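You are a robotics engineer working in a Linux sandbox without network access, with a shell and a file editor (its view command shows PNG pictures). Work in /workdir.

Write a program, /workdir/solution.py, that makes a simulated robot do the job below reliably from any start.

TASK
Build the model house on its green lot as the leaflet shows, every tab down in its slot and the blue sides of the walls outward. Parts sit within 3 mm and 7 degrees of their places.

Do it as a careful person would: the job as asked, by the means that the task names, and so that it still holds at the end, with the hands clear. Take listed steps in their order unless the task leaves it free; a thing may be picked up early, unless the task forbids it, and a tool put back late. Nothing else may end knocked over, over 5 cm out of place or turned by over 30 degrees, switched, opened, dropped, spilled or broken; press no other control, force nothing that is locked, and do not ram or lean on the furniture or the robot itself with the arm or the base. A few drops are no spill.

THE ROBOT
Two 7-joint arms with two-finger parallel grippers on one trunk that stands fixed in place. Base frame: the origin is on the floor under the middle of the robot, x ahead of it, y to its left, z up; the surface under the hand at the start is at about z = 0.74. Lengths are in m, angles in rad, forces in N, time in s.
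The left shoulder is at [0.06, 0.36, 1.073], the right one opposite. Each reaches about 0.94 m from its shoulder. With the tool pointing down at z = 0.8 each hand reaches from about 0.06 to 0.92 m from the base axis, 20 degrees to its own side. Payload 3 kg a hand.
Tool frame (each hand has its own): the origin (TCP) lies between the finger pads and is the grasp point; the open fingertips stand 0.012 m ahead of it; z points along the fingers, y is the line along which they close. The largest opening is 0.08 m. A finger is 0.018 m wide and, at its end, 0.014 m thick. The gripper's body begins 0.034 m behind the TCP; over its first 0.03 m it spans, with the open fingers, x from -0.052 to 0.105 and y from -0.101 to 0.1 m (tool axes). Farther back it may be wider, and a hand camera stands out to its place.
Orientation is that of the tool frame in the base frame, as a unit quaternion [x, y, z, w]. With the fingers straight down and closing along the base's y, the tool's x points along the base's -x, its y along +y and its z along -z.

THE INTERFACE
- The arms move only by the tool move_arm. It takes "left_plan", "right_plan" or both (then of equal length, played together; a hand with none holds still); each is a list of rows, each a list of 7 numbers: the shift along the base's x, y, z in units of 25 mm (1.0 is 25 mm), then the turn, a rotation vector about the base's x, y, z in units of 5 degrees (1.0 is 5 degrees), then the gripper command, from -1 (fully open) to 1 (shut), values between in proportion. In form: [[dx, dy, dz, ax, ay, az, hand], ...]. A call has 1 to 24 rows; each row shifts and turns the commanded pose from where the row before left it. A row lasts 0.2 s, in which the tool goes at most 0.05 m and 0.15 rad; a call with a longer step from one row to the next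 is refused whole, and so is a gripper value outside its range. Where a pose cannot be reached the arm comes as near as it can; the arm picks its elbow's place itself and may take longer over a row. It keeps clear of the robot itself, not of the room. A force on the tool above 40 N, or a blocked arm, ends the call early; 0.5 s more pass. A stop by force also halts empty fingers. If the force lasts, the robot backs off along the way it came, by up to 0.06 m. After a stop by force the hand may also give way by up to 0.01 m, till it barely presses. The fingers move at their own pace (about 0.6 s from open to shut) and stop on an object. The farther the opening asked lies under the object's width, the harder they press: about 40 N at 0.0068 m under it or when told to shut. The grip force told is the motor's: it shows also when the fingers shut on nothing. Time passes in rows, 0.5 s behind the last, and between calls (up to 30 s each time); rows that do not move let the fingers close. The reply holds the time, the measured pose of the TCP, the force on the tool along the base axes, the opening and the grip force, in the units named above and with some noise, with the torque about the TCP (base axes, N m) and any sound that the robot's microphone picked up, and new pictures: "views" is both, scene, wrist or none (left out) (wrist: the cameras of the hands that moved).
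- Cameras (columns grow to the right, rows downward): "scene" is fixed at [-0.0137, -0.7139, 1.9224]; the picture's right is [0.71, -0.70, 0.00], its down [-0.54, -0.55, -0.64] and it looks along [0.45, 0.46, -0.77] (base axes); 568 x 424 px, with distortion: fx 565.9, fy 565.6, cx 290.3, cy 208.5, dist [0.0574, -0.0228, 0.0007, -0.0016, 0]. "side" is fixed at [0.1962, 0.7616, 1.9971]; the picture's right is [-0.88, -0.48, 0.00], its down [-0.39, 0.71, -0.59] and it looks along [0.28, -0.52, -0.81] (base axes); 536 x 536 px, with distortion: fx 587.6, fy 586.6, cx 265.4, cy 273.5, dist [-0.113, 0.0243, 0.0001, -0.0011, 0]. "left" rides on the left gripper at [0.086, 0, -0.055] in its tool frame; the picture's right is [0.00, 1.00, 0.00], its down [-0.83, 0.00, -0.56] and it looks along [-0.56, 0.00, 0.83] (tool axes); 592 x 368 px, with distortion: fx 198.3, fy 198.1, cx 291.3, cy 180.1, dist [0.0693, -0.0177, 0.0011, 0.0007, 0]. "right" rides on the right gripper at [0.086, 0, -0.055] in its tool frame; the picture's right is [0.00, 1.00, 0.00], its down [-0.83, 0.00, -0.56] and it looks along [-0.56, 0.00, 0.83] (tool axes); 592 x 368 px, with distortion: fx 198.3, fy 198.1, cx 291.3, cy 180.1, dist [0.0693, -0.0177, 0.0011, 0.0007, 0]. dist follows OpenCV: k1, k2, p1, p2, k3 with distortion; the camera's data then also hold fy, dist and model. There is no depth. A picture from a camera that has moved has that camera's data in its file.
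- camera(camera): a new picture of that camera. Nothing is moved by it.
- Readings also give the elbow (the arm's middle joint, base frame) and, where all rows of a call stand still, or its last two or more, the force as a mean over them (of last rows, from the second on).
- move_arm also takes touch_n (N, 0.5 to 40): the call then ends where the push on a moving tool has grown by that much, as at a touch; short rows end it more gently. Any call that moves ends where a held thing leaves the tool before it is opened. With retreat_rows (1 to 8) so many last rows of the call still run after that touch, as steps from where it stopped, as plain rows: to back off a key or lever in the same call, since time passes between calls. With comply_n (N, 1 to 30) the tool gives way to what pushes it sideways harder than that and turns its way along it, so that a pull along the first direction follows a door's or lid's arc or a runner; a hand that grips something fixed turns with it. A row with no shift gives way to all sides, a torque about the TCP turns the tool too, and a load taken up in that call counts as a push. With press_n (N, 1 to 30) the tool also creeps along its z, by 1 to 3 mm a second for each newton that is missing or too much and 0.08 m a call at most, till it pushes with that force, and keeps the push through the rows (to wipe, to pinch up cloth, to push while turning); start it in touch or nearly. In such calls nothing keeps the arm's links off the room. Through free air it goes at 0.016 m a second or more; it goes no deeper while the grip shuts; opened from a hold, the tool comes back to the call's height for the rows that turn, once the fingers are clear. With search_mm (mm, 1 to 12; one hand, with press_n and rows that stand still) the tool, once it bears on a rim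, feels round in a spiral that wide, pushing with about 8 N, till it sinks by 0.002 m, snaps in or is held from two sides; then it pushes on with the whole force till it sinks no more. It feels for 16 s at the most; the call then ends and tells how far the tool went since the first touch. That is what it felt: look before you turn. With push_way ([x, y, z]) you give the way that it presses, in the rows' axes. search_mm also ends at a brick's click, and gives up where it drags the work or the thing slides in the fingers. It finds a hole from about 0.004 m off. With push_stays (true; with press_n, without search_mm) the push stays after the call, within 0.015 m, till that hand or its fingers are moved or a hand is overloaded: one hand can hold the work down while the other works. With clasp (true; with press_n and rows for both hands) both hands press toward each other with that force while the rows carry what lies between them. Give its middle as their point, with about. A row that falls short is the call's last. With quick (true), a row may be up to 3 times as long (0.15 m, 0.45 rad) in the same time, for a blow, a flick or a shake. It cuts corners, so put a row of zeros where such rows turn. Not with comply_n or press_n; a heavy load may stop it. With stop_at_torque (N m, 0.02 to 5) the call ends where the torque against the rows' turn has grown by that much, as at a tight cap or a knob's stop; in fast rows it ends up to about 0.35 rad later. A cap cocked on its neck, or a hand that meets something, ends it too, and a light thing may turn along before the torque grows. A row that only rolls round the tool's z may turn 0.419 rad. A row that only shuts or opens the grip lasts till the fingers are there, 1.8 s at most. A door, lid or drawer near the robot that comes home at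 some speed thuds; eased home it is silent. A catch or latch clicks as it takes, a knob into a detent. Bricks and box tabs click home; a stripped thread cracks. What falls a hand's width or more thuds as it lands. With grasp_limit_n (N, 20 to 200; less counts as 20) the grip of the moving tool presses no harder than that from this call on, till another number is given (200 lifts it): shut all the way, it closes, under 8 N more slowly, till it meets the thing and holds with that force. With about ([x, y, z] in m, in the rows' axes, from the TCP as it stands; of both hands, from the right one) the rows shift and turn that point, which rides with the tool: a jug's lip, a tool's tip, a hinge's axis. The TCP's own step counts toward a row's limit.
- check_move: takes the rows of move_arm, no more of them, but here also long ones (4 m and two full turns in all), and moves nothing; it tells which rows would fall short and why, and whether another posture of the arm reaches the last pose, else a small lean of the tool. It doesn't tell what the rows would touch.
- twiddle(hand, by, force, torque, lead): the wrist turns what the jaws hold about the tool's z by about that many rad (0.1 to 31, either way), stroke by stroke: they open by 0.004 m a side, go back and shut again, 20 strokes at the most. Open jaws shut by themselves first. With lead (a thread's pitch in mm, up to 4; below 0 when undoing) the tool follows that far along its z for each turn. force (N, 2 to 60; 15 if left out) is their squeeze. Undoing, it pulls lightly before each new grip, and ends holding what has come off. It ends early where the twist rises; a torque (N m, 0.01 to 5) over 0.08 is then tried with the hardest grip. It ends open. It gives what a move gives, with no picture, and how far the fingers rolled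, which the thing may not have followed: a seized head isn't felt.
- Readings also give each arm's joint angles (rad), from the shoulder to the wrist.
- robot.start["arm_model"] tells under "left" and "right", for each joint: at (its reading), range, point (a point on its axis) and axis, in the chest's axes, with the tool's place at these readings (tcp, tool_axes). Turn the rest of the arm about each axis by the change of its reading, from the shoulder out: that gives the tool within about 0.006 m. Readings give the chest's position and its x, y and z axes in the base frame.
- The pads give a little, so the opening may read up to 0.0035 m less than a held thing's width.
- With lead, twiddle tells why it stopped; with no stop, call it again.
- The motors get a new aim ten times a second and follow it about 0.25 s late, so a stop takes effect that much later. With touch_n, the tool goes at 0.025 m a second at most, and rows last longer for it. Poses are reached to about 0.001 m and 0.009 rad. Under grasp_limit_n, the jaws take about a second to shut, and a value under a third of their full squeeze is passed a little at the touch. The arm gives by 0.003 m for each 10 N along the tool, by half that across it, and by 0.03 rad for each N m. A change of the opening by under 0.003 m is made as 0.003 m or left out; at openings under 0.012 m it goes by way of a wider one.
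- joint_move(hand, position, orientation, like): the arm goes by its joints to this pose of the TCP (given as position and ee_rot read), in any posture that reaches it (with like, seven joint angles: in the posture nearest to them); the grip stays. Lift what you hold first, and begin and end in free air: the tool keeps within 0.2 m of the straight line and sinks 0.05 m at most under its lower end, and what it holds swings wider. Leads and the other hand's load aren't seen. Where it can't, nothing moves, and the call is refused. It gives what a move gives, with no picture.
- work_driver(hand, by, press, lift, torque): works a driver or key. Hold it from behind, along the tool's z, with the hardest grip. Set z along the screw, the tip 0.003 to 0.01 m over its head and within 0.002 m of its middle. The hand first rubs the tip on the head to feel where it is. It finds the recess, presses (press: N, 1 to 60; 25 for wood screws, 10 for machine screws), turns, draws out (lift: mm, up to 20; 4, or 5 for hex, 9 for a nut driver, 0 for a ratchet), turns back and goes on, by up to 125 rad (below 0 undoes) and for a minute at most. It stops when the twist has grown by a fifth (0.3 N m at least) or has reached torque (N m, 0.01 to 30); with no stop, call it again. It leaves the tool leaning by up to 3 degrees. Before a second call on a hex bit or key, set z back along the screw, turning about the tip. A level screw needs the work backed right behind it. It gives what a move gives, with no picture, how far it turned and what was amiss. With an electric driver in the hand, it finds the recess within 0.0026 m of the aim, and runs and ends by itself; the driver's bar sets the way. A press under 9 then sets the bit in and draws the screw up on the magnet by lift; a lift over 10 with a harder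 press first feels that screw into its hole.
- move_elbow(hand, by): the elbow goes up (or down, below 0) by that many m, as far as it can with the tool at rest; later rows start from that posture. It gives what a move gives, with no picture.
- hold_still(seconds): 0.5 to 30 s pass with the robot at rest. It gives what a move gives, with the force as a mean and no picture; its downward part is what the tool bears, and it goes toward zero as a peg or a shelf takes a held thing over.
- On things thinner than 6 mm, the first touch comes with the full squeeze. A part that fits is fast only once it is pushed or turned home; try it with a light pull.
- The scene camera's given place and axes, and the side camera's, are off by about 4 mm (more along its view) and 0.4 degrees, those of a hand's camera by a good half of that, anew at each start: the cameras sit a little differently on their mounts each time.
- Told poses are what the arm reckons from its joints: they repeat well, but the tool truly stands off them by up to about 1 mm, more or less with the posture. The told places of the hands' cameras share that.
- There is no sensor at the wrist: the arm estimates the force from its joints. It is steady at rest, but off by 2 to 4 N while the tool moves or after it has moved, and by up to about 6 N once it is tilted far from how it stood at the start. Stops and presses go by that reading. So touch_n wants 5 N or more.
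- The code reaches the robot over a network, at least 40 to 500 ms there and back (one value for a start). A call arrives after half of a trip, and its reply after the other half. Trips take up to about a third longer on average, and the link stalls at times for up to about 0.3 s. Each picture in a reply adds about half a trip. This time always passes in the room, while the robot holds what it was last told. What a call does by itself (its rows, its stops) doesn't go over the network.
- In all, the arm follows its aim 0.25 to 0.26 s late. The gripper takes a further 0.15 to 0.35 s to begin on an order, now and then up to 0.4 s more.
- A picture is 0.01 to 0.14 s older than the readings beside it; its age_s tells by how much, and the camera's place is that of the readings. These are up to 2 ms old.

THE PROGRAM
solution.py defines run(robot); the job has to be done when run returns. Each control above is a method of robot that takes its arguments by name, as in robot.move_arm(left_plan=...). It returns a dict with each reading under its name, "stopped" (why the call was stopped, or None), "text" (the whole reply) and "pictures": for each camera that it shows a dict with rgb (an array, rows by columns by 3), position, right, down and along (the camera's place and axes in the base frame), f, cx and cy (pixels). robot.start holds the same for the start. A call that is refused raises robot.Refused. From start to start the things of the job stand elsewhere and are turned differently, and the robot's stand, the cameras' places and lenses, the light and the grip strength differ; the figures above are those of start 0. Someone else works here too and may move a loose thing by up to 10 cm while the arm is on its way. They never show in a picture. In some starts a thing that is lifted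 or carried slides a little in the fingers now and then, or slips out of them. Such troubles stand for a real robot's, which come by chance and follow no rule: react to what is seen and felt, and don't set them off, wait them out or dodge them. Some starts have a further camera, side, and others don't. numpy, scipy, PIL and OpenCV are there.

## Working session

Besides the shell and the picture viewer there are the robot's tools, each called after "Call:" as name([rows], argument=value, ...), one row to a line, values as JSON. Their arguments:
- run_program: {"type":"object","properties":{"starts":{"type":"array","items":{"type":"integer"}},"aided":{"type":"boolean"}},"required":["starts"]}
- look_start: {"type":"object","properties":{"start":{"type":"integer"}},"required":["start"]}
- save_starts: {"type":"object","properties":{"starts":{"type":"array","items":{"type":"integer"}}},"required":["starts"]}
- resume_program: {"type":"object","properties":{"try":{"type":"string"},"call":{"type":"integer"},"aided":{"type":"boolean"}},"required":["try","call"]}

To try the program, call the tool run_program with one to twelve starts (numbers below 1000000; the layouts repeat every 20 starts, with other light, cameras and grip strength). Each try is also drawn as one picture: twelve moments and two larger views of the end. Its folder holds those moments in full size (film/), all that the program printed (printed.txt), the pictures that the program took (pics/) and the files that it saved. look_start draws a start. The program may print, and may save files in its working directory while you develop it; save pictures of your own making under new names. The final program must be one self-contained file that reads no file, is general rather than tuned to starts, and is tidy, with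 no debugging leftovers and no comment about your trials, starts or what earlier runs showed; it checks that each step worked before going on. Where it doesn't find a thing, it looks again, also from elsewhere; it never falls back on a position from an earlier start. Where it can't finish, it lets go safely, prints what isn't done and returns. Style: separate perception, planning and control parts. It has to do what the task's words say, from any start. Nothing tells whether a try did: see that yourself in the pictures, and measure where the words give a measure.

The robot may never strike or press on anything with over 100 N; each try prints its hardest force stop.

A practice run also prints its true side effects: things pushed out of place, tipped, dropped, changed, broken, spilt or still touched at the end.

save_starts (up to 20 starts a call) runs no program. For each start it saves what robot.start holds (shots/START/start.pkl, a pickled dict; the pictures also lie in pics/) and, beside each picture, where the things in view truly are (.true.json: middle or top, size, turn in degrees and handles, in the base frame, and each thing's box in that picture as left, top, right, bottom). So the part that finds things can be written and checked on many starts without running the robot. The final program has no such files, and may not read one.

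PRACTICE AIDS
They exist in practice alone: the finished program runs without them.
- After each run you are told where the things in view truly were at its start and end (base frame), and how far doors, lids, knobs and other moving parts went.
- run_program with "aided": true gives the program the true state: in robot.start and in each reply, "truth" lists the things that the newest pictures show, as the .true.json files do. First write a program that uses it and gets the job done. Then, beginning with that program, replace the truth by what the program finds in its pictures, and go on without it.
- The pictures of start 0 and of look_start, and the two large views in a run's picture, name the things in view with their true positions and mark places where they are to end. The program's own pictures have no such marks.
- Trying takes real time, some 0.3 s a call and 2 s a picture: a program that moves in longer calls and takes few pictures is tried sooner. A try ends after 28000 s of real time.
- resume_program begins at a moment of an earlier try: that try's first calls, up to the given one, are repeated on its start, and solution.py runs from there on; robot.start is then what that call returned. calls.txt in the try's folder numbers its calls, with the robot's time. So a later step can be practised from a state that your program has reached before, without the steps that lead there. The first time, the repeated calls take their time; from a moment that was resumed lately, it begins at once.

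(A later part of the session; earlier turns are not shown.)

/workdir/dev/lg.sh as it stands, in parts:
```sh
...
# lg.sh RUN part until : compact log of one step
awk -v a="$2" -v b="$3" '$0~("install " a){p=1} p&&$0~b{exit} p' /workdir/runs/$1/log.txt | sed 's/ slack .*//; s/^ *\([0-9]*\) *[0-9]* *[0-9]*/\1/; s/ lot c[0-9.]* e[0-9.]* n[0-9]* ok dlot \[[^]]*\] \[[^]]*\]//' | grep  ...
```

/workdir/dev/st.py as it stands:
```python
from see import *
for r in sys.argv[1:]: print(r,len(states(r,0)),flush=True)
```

Call:
run_program(starts=[56,57,58,49,44,52], aided=true)

```text
start 56: the program ran to its end; ended at 1204 s after 558 calls; force stops 0; side effects: none; picture: runs/015_start56/film.png
truly, at the start (base frame, m): model lot middle [0.713, 0.06, 0.751], turned -179.0 degrees; notched hall wall middle [0.619, 0.237, 0.778], turned 21.0 degrees; cross wall middle [0.607, 0.269, 0.778], turned 21.0 degrees; cross wall middle [0.595, 0.301, 0.778], turned 21.0 degrees; window wall middle [0.582, 0.332, 0.779], turned 21.0 degrees; door wall middle [0.57, 0.364, 0.779], turned 21.0 degrees; gable wall middle [0.558, 0.396, 0.793], turned 21.0 degrees; gable wall middle [0.545, 0.427, 0.793], turned 21.0 degrees; picket fence middle [0.533, 0.459, 0.764], turned 21.0 degrees; model chimney middle [0.615, -0.21, 0.804], turned -90.0 degrees; model porch middle [0.49, -0.261, 0.766], turned 16.0 degrees; model cypress middle [0.55, -0.182, 0.753], turned 113.0 degrees; model cypress middle [0.653, -0.54, 0.753], turned 136.0 degrees; model cherry tree middle [0.573, -0.551, 0.774], turned -70.0 degrees; model yard sign middle [0.755, -0.313, 0.768], turned 65.0 degrees; model roof middle [0.769, -0.145, 0.764], turned -178.0 degrees
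truly, at the end (base frame, m): model lot middle [0.713, 0.06, 0.751], turned -179.0 degrees; notched hall wall middle [0.723, 0.031, 0.783], turned 1.0 degrees; cross wall middle [0.755, 0.032, 0.783], turned 91.0 degrees; cross wall middle [0.691, 0.03, 0.783], turned -89.0 degrees; window wall middle [0.724, -0.021, 0.785], turned 1.0 degrees; door wall middle [0.722, 0.083, 0.785], turned -179.0 degrees; gable wall middle [0.81, 0.033, 0.798], turned 91.0 degrees; gable wall middle [0.636, 0.029, 0.798], turned -89.0 degrees; picket fence middle [0.681, 0.15, 0.769], turned 1.0 degrees; model chimney middle [0.623, 0.029, 0.809], turned -179.0 degrees; model porch middle [0.757, 0.1, 0.78], turned 1.0 degrees; model cypress middle [0.841, 0.041, 0.801], turned -78.0 degrees; model cypress middle [0.842, -0.007, 0.801], turned -63.0 degrees; model cherry tree middle [0.591, 0.118, 0.787], turned 79.0 degrees; model yard sign middle [0.822, 0.135, 0.781], turned -179.0 degrees; model roof middle [0.723, 0.031, 0.836], turned -179.0 degrees
setback: the cypress or the lot has shifted
setback: the sign has to be taken anew
the house is built
calls 558 sim 1204 cpu 95

start 57: the program ran to its end; ended at 1341 s after 585 calls; force stops 0; side effects: none; picture: runs/015_start57/film.png
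truly, at the start (base frame, m): model lot middle [0.679, 0.013, 0.751], turned 174.0 degrees; notched hall wall middle [0.769, 0.234, 0.778], turned -6.0 degrees; cross wall middle [0.773, 0.268, 0.778], turned -6.0 degrees; cross wall middle [0.777, 0.302, 0.778], turned -6.0 degrees; window wall middle [0.781, 0.336, 0.779], turned -6.0 degrees; door wall middle [0.784, 0.369, 0.779], turned -6.0 degrees; gable wall middle [0.788, 0.403, 0.793], turned -6.0 degrees; gable wall middle [0.792, 0.437, 0.793], turned -6.0 degrees; picket fence middle [0.796, 0.471, 0.764], turned -6.0 degrees; model chimney middle [0.665, -0.21, 0.804], turned -90.0 degrees; model porch middle [0.568, -0.167, 0.766], turned -30.0 degrees; model cypress middle [0.608, -0.532, 0.753], turned 95.0 degrees; model cypress middle [0.566, -0.359, 0.753], turned 115.0 degrees; model cherry tree middle [0.7, -0.585, 0.774], turned 158.0 degrees; model yard sign middle [0.781, -0.408, 0.768], turned -58.0 degrees; model roof middle [0.847, -0.258, 0.764], turned -78.0 degrees
truly, at the end (base frame, m): model lot middle [0.679, 0.013, 0.751], turned 174.0 degrees; cross wall middle [0.718, -0.02, 0.783], turned -96.0 degrees; cross wall middle [0.655, -0.014, 0.783], turned -96.0 degrees; window wall middle [0.682, -0.069, 0.785], turned -6.0 degrees; door wall middle [0.691, 0.035, 0.785], turned 174.0 degrees; gable wall middle [0.773, -0.026, 0.798], turned 85.0 degrees; gable wall middle [0.6, -0.009, 0.798], turned -95.0 degrees; picket fence middle [0.796, 0.471, 0.764], turned -6.0 degrees; model chimney middle [0.587, -0.007, 0.809], turned 175.0 degrees; model porch middle [0.728, 0.047, 0.78], turned 174.0 degrees; model cypress middle [0.8, -0.069, 0.801], turned 154.0 degrees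; model cypress middle [0.864, -0.026, 0.758], turned -101.0 degrees; model cherry tree middle [0.566, 0.085, 0.787], turned -76.0 degrees; model yard sign middle [0.781, -0.408, 0.768], turned -58.0 degrees; model roof middle [0.687, -0.017, 0.836], turned 174.0 degrees
setback: the roof slipped out of the fingers
setback: the roof is not seen where it was
setback: the cypress slipped out of the fingers
setback: there was no room to take the cypress
setback: there was no room to take the cypress
setback: there was no room to take the cypress
setback: there was no room to take the cypress
setback: there was no room to take the cypress
setback: there was no room to take the cypress
setback: there was no room to take the cypress
setback: there was no room to take the cypress
setback: there was no room to take the cypress
setback: there was no room to take the cypress
setback: there was no room to take the cypress
setback: there was no room to take the cypress
setback: there was no room to take the cypress
setback: there was no room to take the cypress
setback: there was no room to take the cypress
stopped: there was no room to take the cypress
not done: cypress, sign, fence
calls 585 sim 1341 cpu 174

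start 58: the program ran to its end; ended at 1208 s after 510 calls; force stops 0; side effects: none; picture: runs/015_start58/film.png
truly, at the start (base frame, m): model lot middle [0.646, -0.003, 0.751], turned -89.0 degrees; notched hall wall middle [0.624, 0.216, 0.778], turned -11.0 degrees; cross wall middle [0.63, 0.25, 0.778], turned -11.0 degrees; cross wall middle [0.636, 0.283, 0.778], turned -11.0 degrees; window wall middle [0.643, 0.317, 0.779], turned -11.0 degrees; door wall middle [0.649, 0.35, 0.779], turned -11.0 degrees; gable wall middle [0.655, 0.383, 0.793], turned -11.0 degrees; gable wall middle [0.662, 0.417, 0.793], turned -11.0 degrees; picket fence middle [0.668, 0.45, 0.764], turned -11.0 degrees; model chimney middle [0.615, -0.21, 0.804], turned -90.0 degrees; model porch middle [0.677, -0.339, 0.766], turned -89.0 degrees; model cypress middle [0.523, -0.282, 0.753], turned -126.0 degrees; model cypress middle [0.428, -0.479, 0.753], turned -4.0 degrees; model cherry tree middle [0.416, -0.406, 0.774], turned 133.0 degrees; model yard sign middle [0.869, -0.091, 0.768], turned 163.0 degrees; model roof middle [0.837, -0.345, 0.764], turned -121.0 degrees
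truly, at the end (base frame, m): model lot middle [0.646, -0.003, 0.751], turned -89.0 degrees; notched hall wall middle [0.676, 0.007, 0.783], turned -89.0 degrees; cross wall middle [0.676, 0.039, 0.783], turned 1.0 degrees; cross wall middle [0.676, -0.025, 0.783], turned 1.0 degrees; window wall middle [0.728, 0.008, 0.785], turned 91.0 degrees; door wall middle [0.624, 0.007, 0.785], turned -89.0 degrees; gable wall middle [0.675, 0.095, 0.799], turned -179.0 degrees; gable wall middle [0.677, -0.08, 0.798], turned 1.0 degrees; picket fence middle [0.557, -0.034, 0.769], turned -89.0 degrees; model chimney middle [0.677, -0.094, 0.809], turned -89.0 degrees; model porch middle [0.608, 0.041, 0.78], turned -90.0 degrees; model cypress middle [0.667, 0.125, 0.801], turned -3.0 degrees; model cypress middle [0.715, 0.125, 0.801], turned -169.0 degrees; model cherry tree middle [0.587, -0.124, 0.787], turned 137.0 degrees; model yard sign middle [0.573, 0.107, 0.781], turned -90.0 degrees; model roof middle [0.676, 0.006, 0.836], turned -89.0 degrees
setback: the window wall or the lot has shifted
the house is built
calls 510 sim 1208 cpu 88

start 49: the program ran to its end; ended at 1127 s after 518 calls; force stops 0; side effects: none; picture: runs/015_start49/film.png
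truly, at the start (base frame, m): model lot middle [0.656, -0.013, 0.751], turned 176.0 degrees; notched hall wall middle [0.826, 0.194, 0.778], turned 11.0 degrees; cross wall middle [0.819, 0.227, 0.778], turned 11.0 degrees; cross wall middle [0.813, 0.26, 0.778], turned 11.0 degrees; window wall middle [0.806, 0.294, 0.779], turned 11.0 degrees; door wall middle [0.8, 0.327, 0.779], turned 11.0 degrees; gable wall middle [0.793, 0.361, 0.793], turned 11.0 degrees; gable wall middle [0.787, 0.394, 0.793], turned 11.0 degrees; picket fence middle [0.781, 0.427, 0.764], turned 11.0 degrees; model chimney middle [0.675, -0.28, 0.804], turned -91.0 degrees; model porch middle [0.785, -0.288, 0.766], turned -46.0 degrees; model cypress middle [0.666, -0.593, 0.753], turned -129.0 degrees; model cypress middle [0.632, -0.232, 0.753], turned -27.0 degrees; model cherry tree middle [0.76, -0.218, 0.774], turned 17.0 degrees; model yard sign middle [0.514, -0.527, 0.768], turned -83.0 degrees; model roof middle [0.863, -0.42, 0.764], turned 169.0 degrees
truly, at the end (base frame, m): model lot middle [0.656, -0.013, 0.751], turned 176.0 degrees; notched hall wall middle [0.664, -0.043, 0.783], turned 176.0 degrees; cross wall middle [0.696, -0.045, 0.783], turned -94.0 degrees; cross wall middle [0.632, -0.041, 0.783], turned 86.0 degrees; window wall middle [0.661, -0.095, 0.785], turned -4.0 degrees; door wall middle [0.668, 0.009, 0.785], turned 177.0 degrees; gable wall middle [0.751, -0.049, 0.798], turned 87.0 degrees; gable wall middle [0.577, -0.038, 0.798], turned -94.0 degrees; picket fence middle [0.632, 0.079, 0.769], turned -4.0 degrees; model chimney middle [0.564, -0.037, 0.809], turned 176.0 degrees; model porch middle [0.704, 0.023, 0.78], turned -4.0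 degrees; model cypress middle [0.783, -0.043, 0.801], turned -38.0 degrees; model cypress middle [0.779, -0.091, 0.801], turned -156.0 degrees; model cherry tree middle [0.54, 0.055, 0.787], turned 101.0 degrees; model yard sign middle [0.771, 0.052, 0.781], turned 176.0 degrees; model roof middle [0.665, -0.044, 0.836], turned 176.0 degrees
the house is built
calls 518 sim 1127 cpu 86

start 44: the program ran to its end; ended at 1168 s after 530 calls; force stops 0; side effects: none; picture: runs/015_start44/film.png
truly, at the start (base frame, m): model lot middle [0.622, 0.037, 0.751], turned -176.0 degrees; notched hall wall middle [0.547, 0.268, 0.778], turned 8.0 degrees; cross wall middle [0.542, 0.301, 0.778], turned 8.0 degrees; cross wall middle [0.538, 0.335, 0.778], turned 8.0 degrees; window wall middle [0.533, 0.369, 0.779], turned 8.0 degrees; door wall middle [0.528, 0.402, 0.779], turned 8.0 degrees; gable wall middle [0.523, 0.436, 0.793], turned 8.0 degrees; gable wall middle [0.518, 0.47, 0.793], turned 8.0 degrees; picket fence middle [0.514, 0.503, 0.764], turned 8.0 degrees; model chimney middle [0.574, -0.145, 0.804], turned -89.0 degrees; model porch middle [0.757, -0.114, 0.766], turned 163.0 degrees; model cypress middle [0.617, -0.508, 0.753], turned 136.0 degrees; model cypress middle [0.479, -0.253, 0.753], turned 75.0 degrees; model cherry tree middle [0.396, -0.487, 0.774], turned 61.0 degrees; model yard sign middle [0.402, -0.372, 0.768], turned 39.0 degrees; model roof middle [0.778, -0.3, 0.764], turned 76.0 degrees
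truly, at the end (base frame, m): model lot middle [0.622, 0.037, 0.751], turned -176.0 degrees; notched hall wall middle [0.635, 0.008, 0.783], turned 4.0 degrees; cross wall middle [0.666, 0.01, 0.783], turned -86.0 degrees; cross wall middle [0.602, 0.006, 0.783], turned -86.0 degrees; window wall middle [0.638, -0.044, 0.785], turned 4.0 degrees; door wall middle [0.631, 0.06, 0.785], turned -176.0 degrees; gable wall middle [0.721, 0.014, 0.798], turned 94.0 degrees; gable wall middle [0.548, 0.002, 0.798], turned -86.0 degrees; picket fence middle [0.586, 0.125, 0.769], turned 4.0 degrees; model chimney middle [0.534, 0.001, 0.809], turned -176.0 degrees; model porch middle [0.665, 0.078, 0.78], turned -176.0 degrees; model cypress middle [0.755, -0.024, 0.801], turned -158.0 degrees; model cypress middle [0.752, 0.024, 0.801], turned 90.0 degrees; model cherry tree middle [0.498, 0.089, 0.787], turned -172.0 degrees; model yard sign middle [0.728, 0.117, 0.781], turned -176.0 degrees; model roof middle [0.634, 0.008, 0.836], turned -176.0 degrees
setback: the sign does not go in as it is held
setback: the fence is not seen to be seated
the house is built
calls 530 sim 1168 cpu 103

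start 52: the program ran to its end; ended at 1062 s after 541 calls; force stops 0; side effects: none; picture: runs/015_start52/film.png
truly, at the start (base frame, m): model lot middle [0.713, 0.002, 0.751], turned -87.0 degrees; notched hall wall middle [0.683, 0.241, 0.778], turned 29.0 degrees; cross wall middle [0.667, 0.271, 0.778], turned 29.0 degrees; cross wall middle [0.651, 0.3, 0.778], turned 29.0 degrees; window wall middle [0.634, 0.33, 0.779], turned 29.0 degrees; door wall middle [0.618, 0.36, 0.779], turned 29.0 degrees; gable wall middle [0.602, 0.39, 0.793], turned 29.0 degrees; gable wall middle [0.586, 0.42, 0.793], turned 29.0 degrees; picket fence middle [0.569, 0.45, 0.764], turned 29.0 degrees; model chimney middle [0.64, -0.227, 0.804], turned -91.0 degrees; model porch middle [0.543, -0.487, 0.766], turned -6.0 degrees; model cypress middle [0.527, -0.081, 0.753], turned 65.0 degrees; model cypress middle [0.666, -0.545, 0.753], turned -17.0 degrees; model cherry tree middle [0.465, -0.274, 0.774], turned 132.0 degrees; model yard sign middle [0.563, -0.554, 0.768], turned -51.0 degrees; model roof middle [0.884, -0.354, 0.764], turned -104.0 degrees
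truly, at the end (base frame, m): model lot middle [0.713, 0.002, 0.751], turned -87.0 degrees; notched hall wall middle [0.743, 0.013, 0.783], turned 93.0 degrees; cross wall middle [0.741, 0.045, 0.783], turned 3.0 degrees; cross wall middle [0.745, -0.019, 0.783], turned -177.0 degrees; window wall middle [0.795, 0.016, 0.785], turned 93.0 degrees; door wall middle [0.691, 0.01, 0.785], turned -87.0 degrees; gable wall middle [0.738, 0.1, 0.798], turned -177.0 degrees; gable wall middle [0.747, -0.074, 0.798], turned 3.0 degrees; picket fence middle [0.625, -0.033, 0.769], turned -87.0 degrees; model chimney middle [0.748, -0.087, 0.809], turned -87.0 degrees; model porch middle [0.673, 0.044, 0.78], turned -87.0 degrees; model cypress middle [0.728, 0.13, 0.801], turned -159.0 degrees; model cypress middle [0.776, 0.133, 0.801], turned 147.0 degrees; model cherry tree middle [0.66, -0.121, 0.787], turned -180.0 degrees; model yard sign middle [0.636, 0.109, 0.781], turned -87.0 degrees; model roof middle [0.743, 0.012, 0.836], turned -87.0 degrees
setback: there was no room to take the roof
the house is built
calls 541 sim 1062 cpu 99
```

```bash
cd /workdir/dev; python stats.py 015 | cut -c1-200; awk '/install cypress/{n++} n>=2' ../runs/015_start57/log.txt | sed 's/ slack .*//' | head -48 | cut -c1-190; (python st.py 015_start57 015_start44 >/dev/null 2>&1 &)
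```

```text
hall wall    insert6 lower6 pick_up6 | search 0.78/0.82 confir 0.83/0.95 fit_in 0.75/0.81
cross wall   insert12 lower12 pick_up12 | search 0.79/0.86 confir 0.84/0.98 fit_in 0.77/0.85
window wall  insert7 lower7 pick_up6 | search 0.81/0.87 confir 0.96/0.97 fit_in 0.71/0.83
door wall    insert6 lower6 pick_up6 | search 0.86/0.89 confir 0.94/0.99 fit_in 0.76/0.91
gable        hand_over1 insert12 lower12 pick_up12 | search 0.81/0.87 confir 0.78/0.94 fit_in 0.74/0.88
porch        insert6 lower6 pick_up6 | search 0.68/0.74 confir 0.69/0.80 fit_in 0.76/0.87
chimney      insert6 lower6 pick_up6 | search 0.82/0.89 confir 0.86/0.92 fit_in 0.73/0.89
roof         BAD1 insert6 lower6 pick_up8 shove1 | search 0.71/0.74 confir 0.42/0.80 fit_in 0.68/0.80
cherry tree  insert6 lower6 pick_up6 press1 touch1 | search 0.81/0.90 confir 0.64/0.83 fit_in 0.77/0.89
cypress      BAD7 grope1 hand_over12 insert13 lower16 pick_up12 press1 shove15 touch5 | search 0.67/0.77 confir 0.77/0.88 fit_in 0.50/0.77
sign         BAD10 insert6 lower10 pick_up6 put_down1 | search 0.70/0.77 confir 0.77/0.84 fit_in 0.54/0.72
fence        BAD1 insert5 lower5 pick_up5 | search 0.51/0.63 confir 0.71/0.82 fit_in 0.64/0.78
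 451   961   67 install cypress
 451   961   67  locate cypress
 456   973   68   search cypress v2 c2.4 e0.67 n3559 ok at [ 566. -360.  753.] z[91. 42.  0.] ERR[ 0.4 -0.7  0. ]
 456   973   69  pick right tilt15 g[ 1.   3.7 37. ] o35
 456   973   69  pick_up cypress
 459   982   69   raise_elbow right 0.11->0.07
 460   982   69   confirm True c2.7 e0.91 n3662 ok [-0.4  0.1 -0. ] [-0.   0.  -0.2] ERR[ 0.1 -0.7  0. ]
 461   986   69   feel right - left [0.  0.6 0. ] [0.2 0.1 0.2] F[-0.4 -0.6 -0.9] w35.0
 462   989   69   feel right - left [1.1 0.5 0.1] [ 0.2 -0.   0.2] F[-2.1  0.3 -1.6] w35.0
 463   990   69   take w24.8 F[-1.5 -0.1 -2.1]
 464   992   69   feel right - left [-0.3 -0.2 -0.2] [ 0.  -0.1 -0. ] F[-1.   0.3 -2.3] w24.8
 464   992   69  place NONE
 464   992   70  hand_over right
 470  1008   71   fit_in_hand c2.7 e0.89 n4686 ok in tool [ 1.1  0.1 -0.5] [-0.1  0.4  0.1] ERR[ 0.3 -0.7  1.4]
 471  1012   71   feel left - left [0.2 0.3 0.7] [-0.   0.2  0.1] F[-3.   4.7  7.8] w36.7
 472  1015   71   feel left - left [ 0.4 -0.   0.1] [0.  0.2 0.1] F[-4.3  4.6  7.8] w36.7
 473  1016   71   take w19.9 F[-5.3  6.3  8.6]
 477  1026   71   raise_elbow right 0.15->0.04
 477  1026   71  place left tilt23 k8 c1.6
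 477  1026   71  insert left
 482  1045   71   post_observer d(tool) [  28. -248.  224.]
 484  1045   72   fit_in_hand c1.9 e0.64 n2670 ok in tool [-0.2  0.   3. ] [-0.   0.7  0. ] ERR[ 0.5 -0.3  1.2]
 484  1045   73   fit_with_lot part c1.8 e0.64 n2679 ok lot c2.3 e0.72 n20562 ok dlot [-0.8  0.3 -0.8] [-0.   0.  -0.4] seat [ 4.2  9.5 20.1] [ 0.8 -0.2  0. ]
 484  1045   73   lower left
 485  1051   73    feel left - left [0.1 0.  0.7] [-0.   0.1  0.1] F[-0.2  1.4 -0.9] w18.5
 486  1055   73    feel left - left [0.7 0.2 4.6] [-0.1 -0.1 -0. ] F[1.1 1.  6. ] w18.5
 487  1056   73    feel left - left [0.7 0.2 4.6] [-0.  -0.1 -0. ] F[0.8 1.1 7.4] w18.5
 490  1057   74   fit_in_hand c2.2 e0.57 n2517 BAD in tool [ 0.9 -0.4  0.3] [0.2 0.7 0.1] ERR[ 1.  -0.1  0.7]
 490  1057   74   fit_with_lot part c2.2 e0.58 n2534 ok lot c2.2 e0.71 n23944 ok dlot [-1.1  0.2 -0.4] [-0.  -0.   0.3] seat [1.6 2.4 1.9] [ 0.9 -0.1  0. ]
 491  1061   74   feel left - left [-1.  -0.2 -3.5] [0. 0. 0.] F[ 0.1  1.9 -0.6] w18.5
 493  1061   75   fit_in_hand c2.1 e0.63 n2657 ok in tool [ 0.7 -0.   0.2] [-0.   0.5 -0. ] ERR[ 1.4 -0.4  1.4]
 493  1061   75   fit_with_lot part c2.1 e0.59 n2708 ok lot c2.2 e0.74 n21197 ok dlot [ 0.6  0.1 -0.1] [-0.  -0.  -0.1] seat [ 2.5  3.1 18.7] [ 2.1 -0.9 -0. ]
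 494  1064   75   feel left - left [-0.2  0.3 -2.1] [-0.1 -0.1 -0. ] F[-0.4  0.8 -0.2] w18.5
 496  1064   76   fit_in_hand c2.0 e0.57 n2748 BAD in tool [-1.4  0.4 -0.5] [-0.2 -0.8 -0.1] ERR[ 1.3 -0.2  0.8]
 496  1064   76   fit_with_lot part c2.0 e0.59 n2747 ok lot c2.3 e0.71 n20997 ok dlot [-0.4 -0.2 -0.1] [-0. -0. -0.] seat [ 3.5  6.  20. ] [-0.7  0.1  0. ]
 496  1064   76   lower left
 497  1070   76    feel left - left [-0.2 -0.2 -0.1] [ 0.1  0.1 -0.1] F[0.5 0.5 1.5] w18.5
 498  1073   76    feel left TOUCH left [ 0.2 -0.5 13. ] [ 0.1 -0.4  0. ] F[ 0.2 -0.4  0.5] w18.5
 499  1090   76    grope [ 1.  -0.2  5.3] [-0.   0.2 -1.1] F[0.  1.2 8.2] None
 501  1090   77   fit_in_hand c2.0 e0.63 n2342 ok in tool [-2.5 -1.3  5.9] [ 0.9 -0.4  0.3] ERR[2.  0.1 0.7]
 501  1090   77   fit_with_lot part c2.0 e0.66 n2315 ok lot c2.2 e0.74 n21563 ok dlot [-0.3  0.1 -0.1] [-0.  -0.   0.2] seat [0.6 1.4 8.8] [0.3 1.  0. ]
 502  1094   77   feel left - left [-0.6 -0.1 -5.8] [-0.1  0.   1. ] F[-0.5  1.4 -1.5] w16.8
 504  1094   78   fit_in_hand c1.9 e0.55 n2462 BAD in tool [1.6 1.1 0.5] [-0.7  1.1 -0.2] ERR[ 2.3 -0.7  0.1]
 504  1094   78   fit_with_lot part c2.0 e0.60 n2445 ok lot c2.2 e0.76 n20692 ok dlot [ 0.6 -0.2  0.1] [-0.  -0.  -0.1] seat [ 2.6  1.1 16.2] [ 0.8 -0.8  0. ]
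 505  1097   78   feel left - left [-0.4 -0.2 -3.4] [-0.   0.3  0.4] F[-0.9 -0.7 -1.5] w16.8
 507  1097   79   fit_in_hand c1.8 e0.50 n2546 BAD in tool [0.6 0.5 0.1] [-0.3  0.5 -0.1] ERR[ 2.9 -0.8  0.7]
 507  1097   79   fit_with_lot part c1.9 e0.51 n2542 BAD lot c2.2 e0.74 n20432 ok dlot [-0.7 -0.2 -0.1] [-0. -0. -0.] seat [ 5.   7.2 18.6] [ 0.1 -0.5 -0. ]
 507  1097   79   lower left
```

View /workdir/runs/015_start57/film.png

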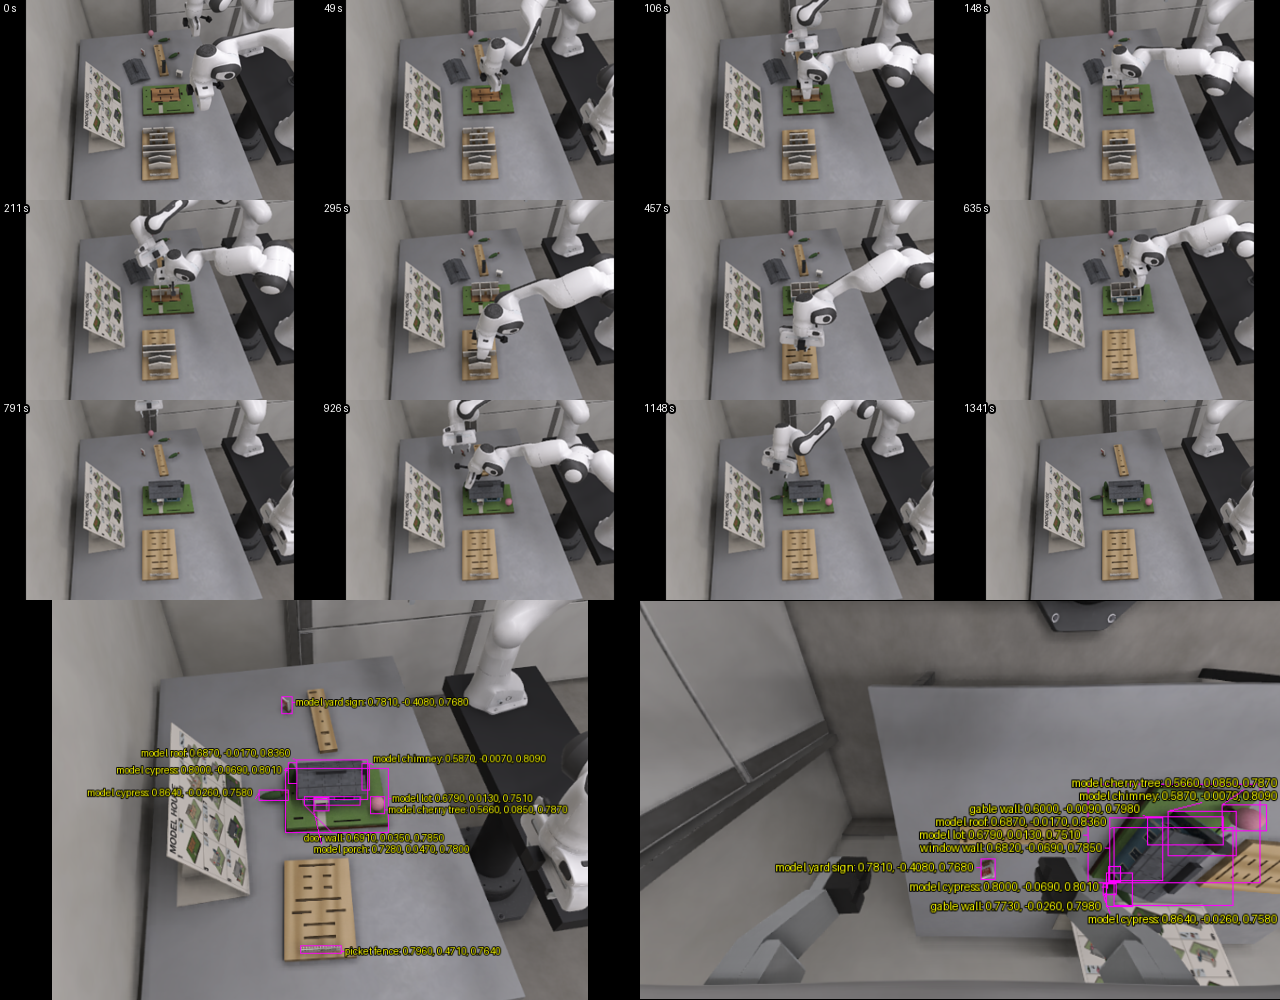

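```bash
cd /workdir/dev; awk '$1>=508' ../runs/015_start57/log.txt | sed 's/ slack .*//' | grep -v "install\|locate\|recover" | head -32 | cut -c1-170; for r in 56 58 49 44 52; do echo $r $(awk '/install cypress/{p=1} /install sign/{p=0} p' ../runs/015_start$r/log.txt | grep -o "take w[0-9.]*\| w[0-9.]*$" | uniq | tr '\n' ' '); done
```

```text
 508  1103   79    feel left - left [-0.6 -0.3 -1.1] [-0.2  0.2  0.6] F[-0.1  1.   2.2] w16.8
 509  1106   79    feel left TOUCH left [ 2.  -0.8 12.2] [ 0.1 -0.4 -0.1] F[-0.2  1.1  1.7] w16.8
 510  1112   79     STOPPED stopped in row 2 (left hand): the held thing left the tool; the commanded pose is now the measured one
 510  1112   79 SAY setback: the cypress slipped out of the fingers
 518  1129   80   raise_elbow right 0.09->0.05
 521  1134   80   search cypress v2 c2.3 e0.85 n973 ok at [865. -27. 757.] z[ 94. -16. -31.] ERR[ 0.7 -1.1 -0.6]
 523  1137   81   search cypress v3 c2.3 e0.80 n1864 ok at [865. -27. 758.] z[ 94. -17. -31.] ERR[ 0.9 -0.9 -0.5]
 528  1148   82   search cypress v2 c2.2 e0.75 n2161 ok at [865. -27. 757.] z[ 94. -17. -30.] ERR[ 0.8 -0.9 -0.7]
 528  1148   83  pick NONE
 528  1148   86  pick NONE
 528  1148   88  shove NONE
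 528  1148   88 SAY setback: there was no room to take the cypress
 532  1160   89   search cypress v2 c2.2 e0.77 n2454 ok at [865. -27. 757.] z[ 94. -16. -31.] ERR[ 0.6 -1.  -0.7]
 532  1160   89  pick NONE
 532  1160   92  pick NONE
 532  1160   94  shove NONE
 532  1160   94 SAY setback: there was no room to take the cypress
 536  1174   95   search cypress v2 c2.2 e0.77 n2457 ok at [865. -27. 757.] z[ 94. -17. -30.] ERR[ 0.6 -0.7 -1. ]
 536  1174   95  pick NONE
 536  1174   99  pick NONE
 536  1174  100  shove NONE
 536  1174  100 SAY setback: there was no room to take the cypress
 540  1187  101   search cypress v2 c2.2 e0.73 n2445 ok at [865. -26. 757.] z[ 94. -16. -30.] ERR[ 0.8 -0.1 -1.3]
 540  1187  102  pick NONE
 540  1187  105  pick NONE
 540  1187  106  shove NONE
 540  1187  106 SAY setback: there was no room to take the cypress
 544  1200  107   search cypress v2 c2.2 e0.74 n2478 ok at [864. -26. 757.] z[ 94. -16. -30.] ERR[ 0.3 -0.5 -1. ]
 544  1200  108  pick NONE
 544  1200  111  pick NONE
 544  1200  113  shove NONE
 544  1200  113 SAY setback: there was no room to take the cypress
56 w34.8 take w24.8 w24.8 w36.7 take w20.5 w42.4 take w24.8 w37.3 take w20.5 w20.3 w35.4 take w25.1 w25.1 w37.3 take w20.5 w20.5
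58 w35.3 take w25.0 w25.0 w36.5 take w21.6 w21.6 w35.5 take w24.7 w24.7
49 w35.0 take w24.6 w24.6 w37.0 take w21.0 w21.0 w20.7 w34.7 take w24.9 w24.9 w36.7 take w20.2 w20.2
44 w37.2 take w17.7 w17.7 w17.5 w34.8 take w24.9 w24.9 w36.7 take w21.3 w21.3
52 w35.0 take w24.9 w24.9 w36.9 take w20.7 w20.7 w34.6 take w24.5 w24.5 w36.7 take w20.5 w20.5 w20.3
```

```bash
cd /workdir/dev; awk '/install sign/{p=1} /install fence/{p=0} p' ../runs/015_start44/log.txt | sed 's/ slack .*//; s/ lot c[0-9.]* e[0-9.]* n[0-9]* ok dlot \[[^]]*\] \[[^]]*\]//' | grep -v "install\|locate\|recover" | cut -c1-150 | head -60
```

```text
 424   939   77   raise_elbow left 0.10->0.07
 425   941   77   unwind left 0.07->0.00 [-0.5 -0.7  0.   2.6  0.   1.2 -0.4]
 429   947   77   absent ['rack']
 429   947   78   search rack v2 c1.5 e0.64 n657 ok at [529. 386. 749.] z[ -0.   0. 100.] 
 429   947   78   search sign v2 c2.1 e0.77 n2310 ok at [ 402. -372.  768.] z[  1.   1. 100.] ERR[ 0.1 -0.5  0.3]
 429   947   79  pick right tilt16 g[14.1  0.  46.7] o21
 429   947   79  pick_up sign
 432   956   79   confirm True c1.7 e0.81 n927 ok [0.6 0.2 0. ] [-0.  -0.1 -0.1] ERR[ 0.7 -0.3  0.3]
 433   960   79   feel right - left [ 0.8 -0.3  0.9] [ 0.   0.  -0.1] F[-1.  -0.8  0.4] w21.3
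 434   963   79   feel right - left [0.7 0.3 0.7] [ 0.   0.  -0.1] F[-0.8 -1.8  0.5] w21.3
 435   964   79   take w4.2 F[-0.7 -1.7  0.6]
 436   966   79   feel right - left [ 0.3 -0.3 -0.3] [0. 0. 0.] F[-2.  -1.2 -1.3] w4.2
 436   966   79  place right tilt17 k1 c2.3
 436   966   79  insert right
 440   983   79   post_observer d(tool) [-120.  228.  116.]
 442   983   80   fit_in_hand c1.9 e0.72 n2022 ok in tool [1.1 0.6 0.7] [-0.3  0.4  0. ] ERR[ 0.5 -0.   1. ]
 442   983   80   fit_with_lot part c1.9 e0.72 n2036 ok seat [-0.9 -3.  24.5] [7.3 0.1 0.2]
 442   983   80   lower right
 443   988   80    feel right - left [ 0.7  0.3 -0.2] [-0.3 -0.1  0.2] F[-1.2 -0.1 -0.3] w4.2
 444   991   80    feel right - left [-0.   0.8  2.9] [ 0.2 -0.2 -0.1] F[-3.5 -0.8  3.6] w4.2
 447   992   80   fit_in_hand c2.0 e0.55 n1937 BAD in tool [ 0.3  0.1 -0.4] [-0.  -0.3  0. ] ERR[-0.2 -0.2  0.1]
 447   992   80   fit_with_lot part c2.0 e0.55 n1929 BAD seat [-0.1 -1.   5.7] [ 6.8 -0.5 -0.3]
 448   996   80   feel right - left [ 0.3  0.  -1.2] [-0.   0.1 -0. ] F[-1.8  0.1 -0.8] w4.2
 450   996   81   fit_in_hand c2.0 e0.72 n1995 ok in tool [ 0.1 -0.4 -0.4] [ 0.2  0.1 -0. ] ERR[-0.   0.1  0.7]
 450   996   81   fit_with_lot part c2.0 e0.71 n1964 ok seat [-0.6 -1.4 24.4] [ 6.7 -0.3 -0.2]
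 450   996   81   lower right
 451  1001   81    feel right - left [-0.5  0.4 -0.2] [ 0.1 -0.2 -0.2] F[-0.1  0.9 -0.8] w4.2
 452  1004   81    feel right - left [-0.2  0.6  2.8] [-0.  -0.3 -0.2] F[-2.5 -0.3  5.3] w4.2
 455  1005   81   fit_in_hand c1.9 e0.55 n2023 BAD in tool [0.4 0.1 0.1] [-0. -0. -0.] ERR[ 0.4 -0.3  1.1]
 455  1005   81   fit_with_lot part c1.9 e0.55 n2012 BAD seat [ 0.2 -0.9  5.1] [ 7.1 -0.2 -0.2]
 456  1009   81   feel right - left [-0.2  0.4 -0.9] [0.1 0.1 0. ] F[-1.   0.4 -0.6] w4.2
 458  1009   82   fit_in_hand c2.0 e0.71 n1974 ok in tool [ 0.3 -0.  -0.1] [0.  0.3 0. ] ERR[0.3 0.2 1. ]
 458  1009   82   fit_with_lot part c1.9 e0.70 n1961 ok seat [ 0.1 -1.3 24.5] [ 7.   0.4 -0.2]
 458  1009   82   lower right
 459  1014   82    feel right - left [ 0.4  0.5 -0.2] [-0.   0.2  0.3] F[-0.3  0.7 -0.3] w4.2
 460  1017   82    feel right - left [0.2 0.9 2.7] [-0.1 -0.   0.1] F[-2.  -1.5  6. ] w4.2
 463  1018   82   fit_in_hand c2.0 e0.56 n1948 BAD in tool [ 0.4  0.2 -0. ] [-0.1 -0.2  0. ] ERR[ 0.7 -0.1  1.2]
 463  1018   82   fit_with_lot part c2.0 e0.56 n1919 BAD seat [ 0.4 -0.9  5.1] [ 7.2 -0.8  0.1]
 464  1022   82   feel right - left [-0.4  0.1 -0.8] [0.1 0.1 0.1] F[-0.6  0.1 -0.3] w4.2
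 464  1022   83 SAY setback: the sign does not go in as it is held
 464  1022   83  place right tilt17 k1 c2.2
 464  1022   83  insert right
 467  1031   83   post_observer d(tool) [ 86. 258. 198.]
 469  1031   83   fit_in_hand c1.9 e0.72 n1638 ok in tool [-0.1 -0.2 -0.4] [0.1 0.1 0. ] ERR[-0.1 -0.4  1.4]
 469  1031   84   fit_with_lot part c1.9 e0.73 n1614 ok seat [-0.4 -3.3 25.3] [ 6.9  0.2 -0.5]
 469  1031   84   lower right
 470  1036   84    feel right - left [-0.6  0.6  0.1] [ 0.2 -0.2  0.1] F[-0.3  0.  -0.2] w4.2
 471  1039   84    feel right - left [-0.1  0.4 -1. ] [-0.3 -0.   0.1] F[-1.1  0.   1.1] w4.2
 473  1039   84   fit_in_hand c1.9 e0.54 n1499 BAD in tool [ 0.3 -0.1  0.3] [0.1 0.1 0. ] ERR[0.  0.2 1.2]
 473  1039   84   fit_with_lot part c2.0 e0.52 n1517 BAD seat [-0.  -0.5  1.6] [7.2 0.1 0.2]
 474  1043   84   feel right - left [-0.4  0.  -0.2] [ 0.  -0.  -0.1] F[-1.2  1.4 -0.7] w4.2
 476  1043   85   fit_in_hand c1.8 e0.72 n1697 ok in tool [-0.1 -0.1 -0. ] [ 0.  -0.1  0. ] ERR[0.6 0.2 1.5]
 476  1043   85   fit_with_lot part c1.8 e0.73 n1696 ok seat [ 0.4 -0.8 25.3] [7.2 0.  0.1]
 476  1043   85   lower right
 477  1048   85    feel right - left [-0.2  0.6 -0.2] [-0.2 -0.1  0.3] F[-0.8  0.2  0.8] w4.2
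 478  1051   85    feel right - left [0.  0.4 0.4] [-0.2 -0.   0.1] F[-0.2  0.6  0.2] w4.2
 480  1051   85   fit_in_hand c1.9 e0.54 n1539 BAD in tool [-0.3  0.   0.1] [ 0.  -0.2  0. ] ERR[-0.   0.2  1.4]
 480  1051   85   fit_with_lot part c2.0 e0.52 n1525 BAD seat [ 0.2 -0.4  2.4] [ 7.2 -0.3 -0.1]
 484  1056   86  fit_with_lot part c2.0 e0.70 n1761 ok seat [-0.1 -0.3 -0.9] [ 0.3  0.4 -0.2]
```

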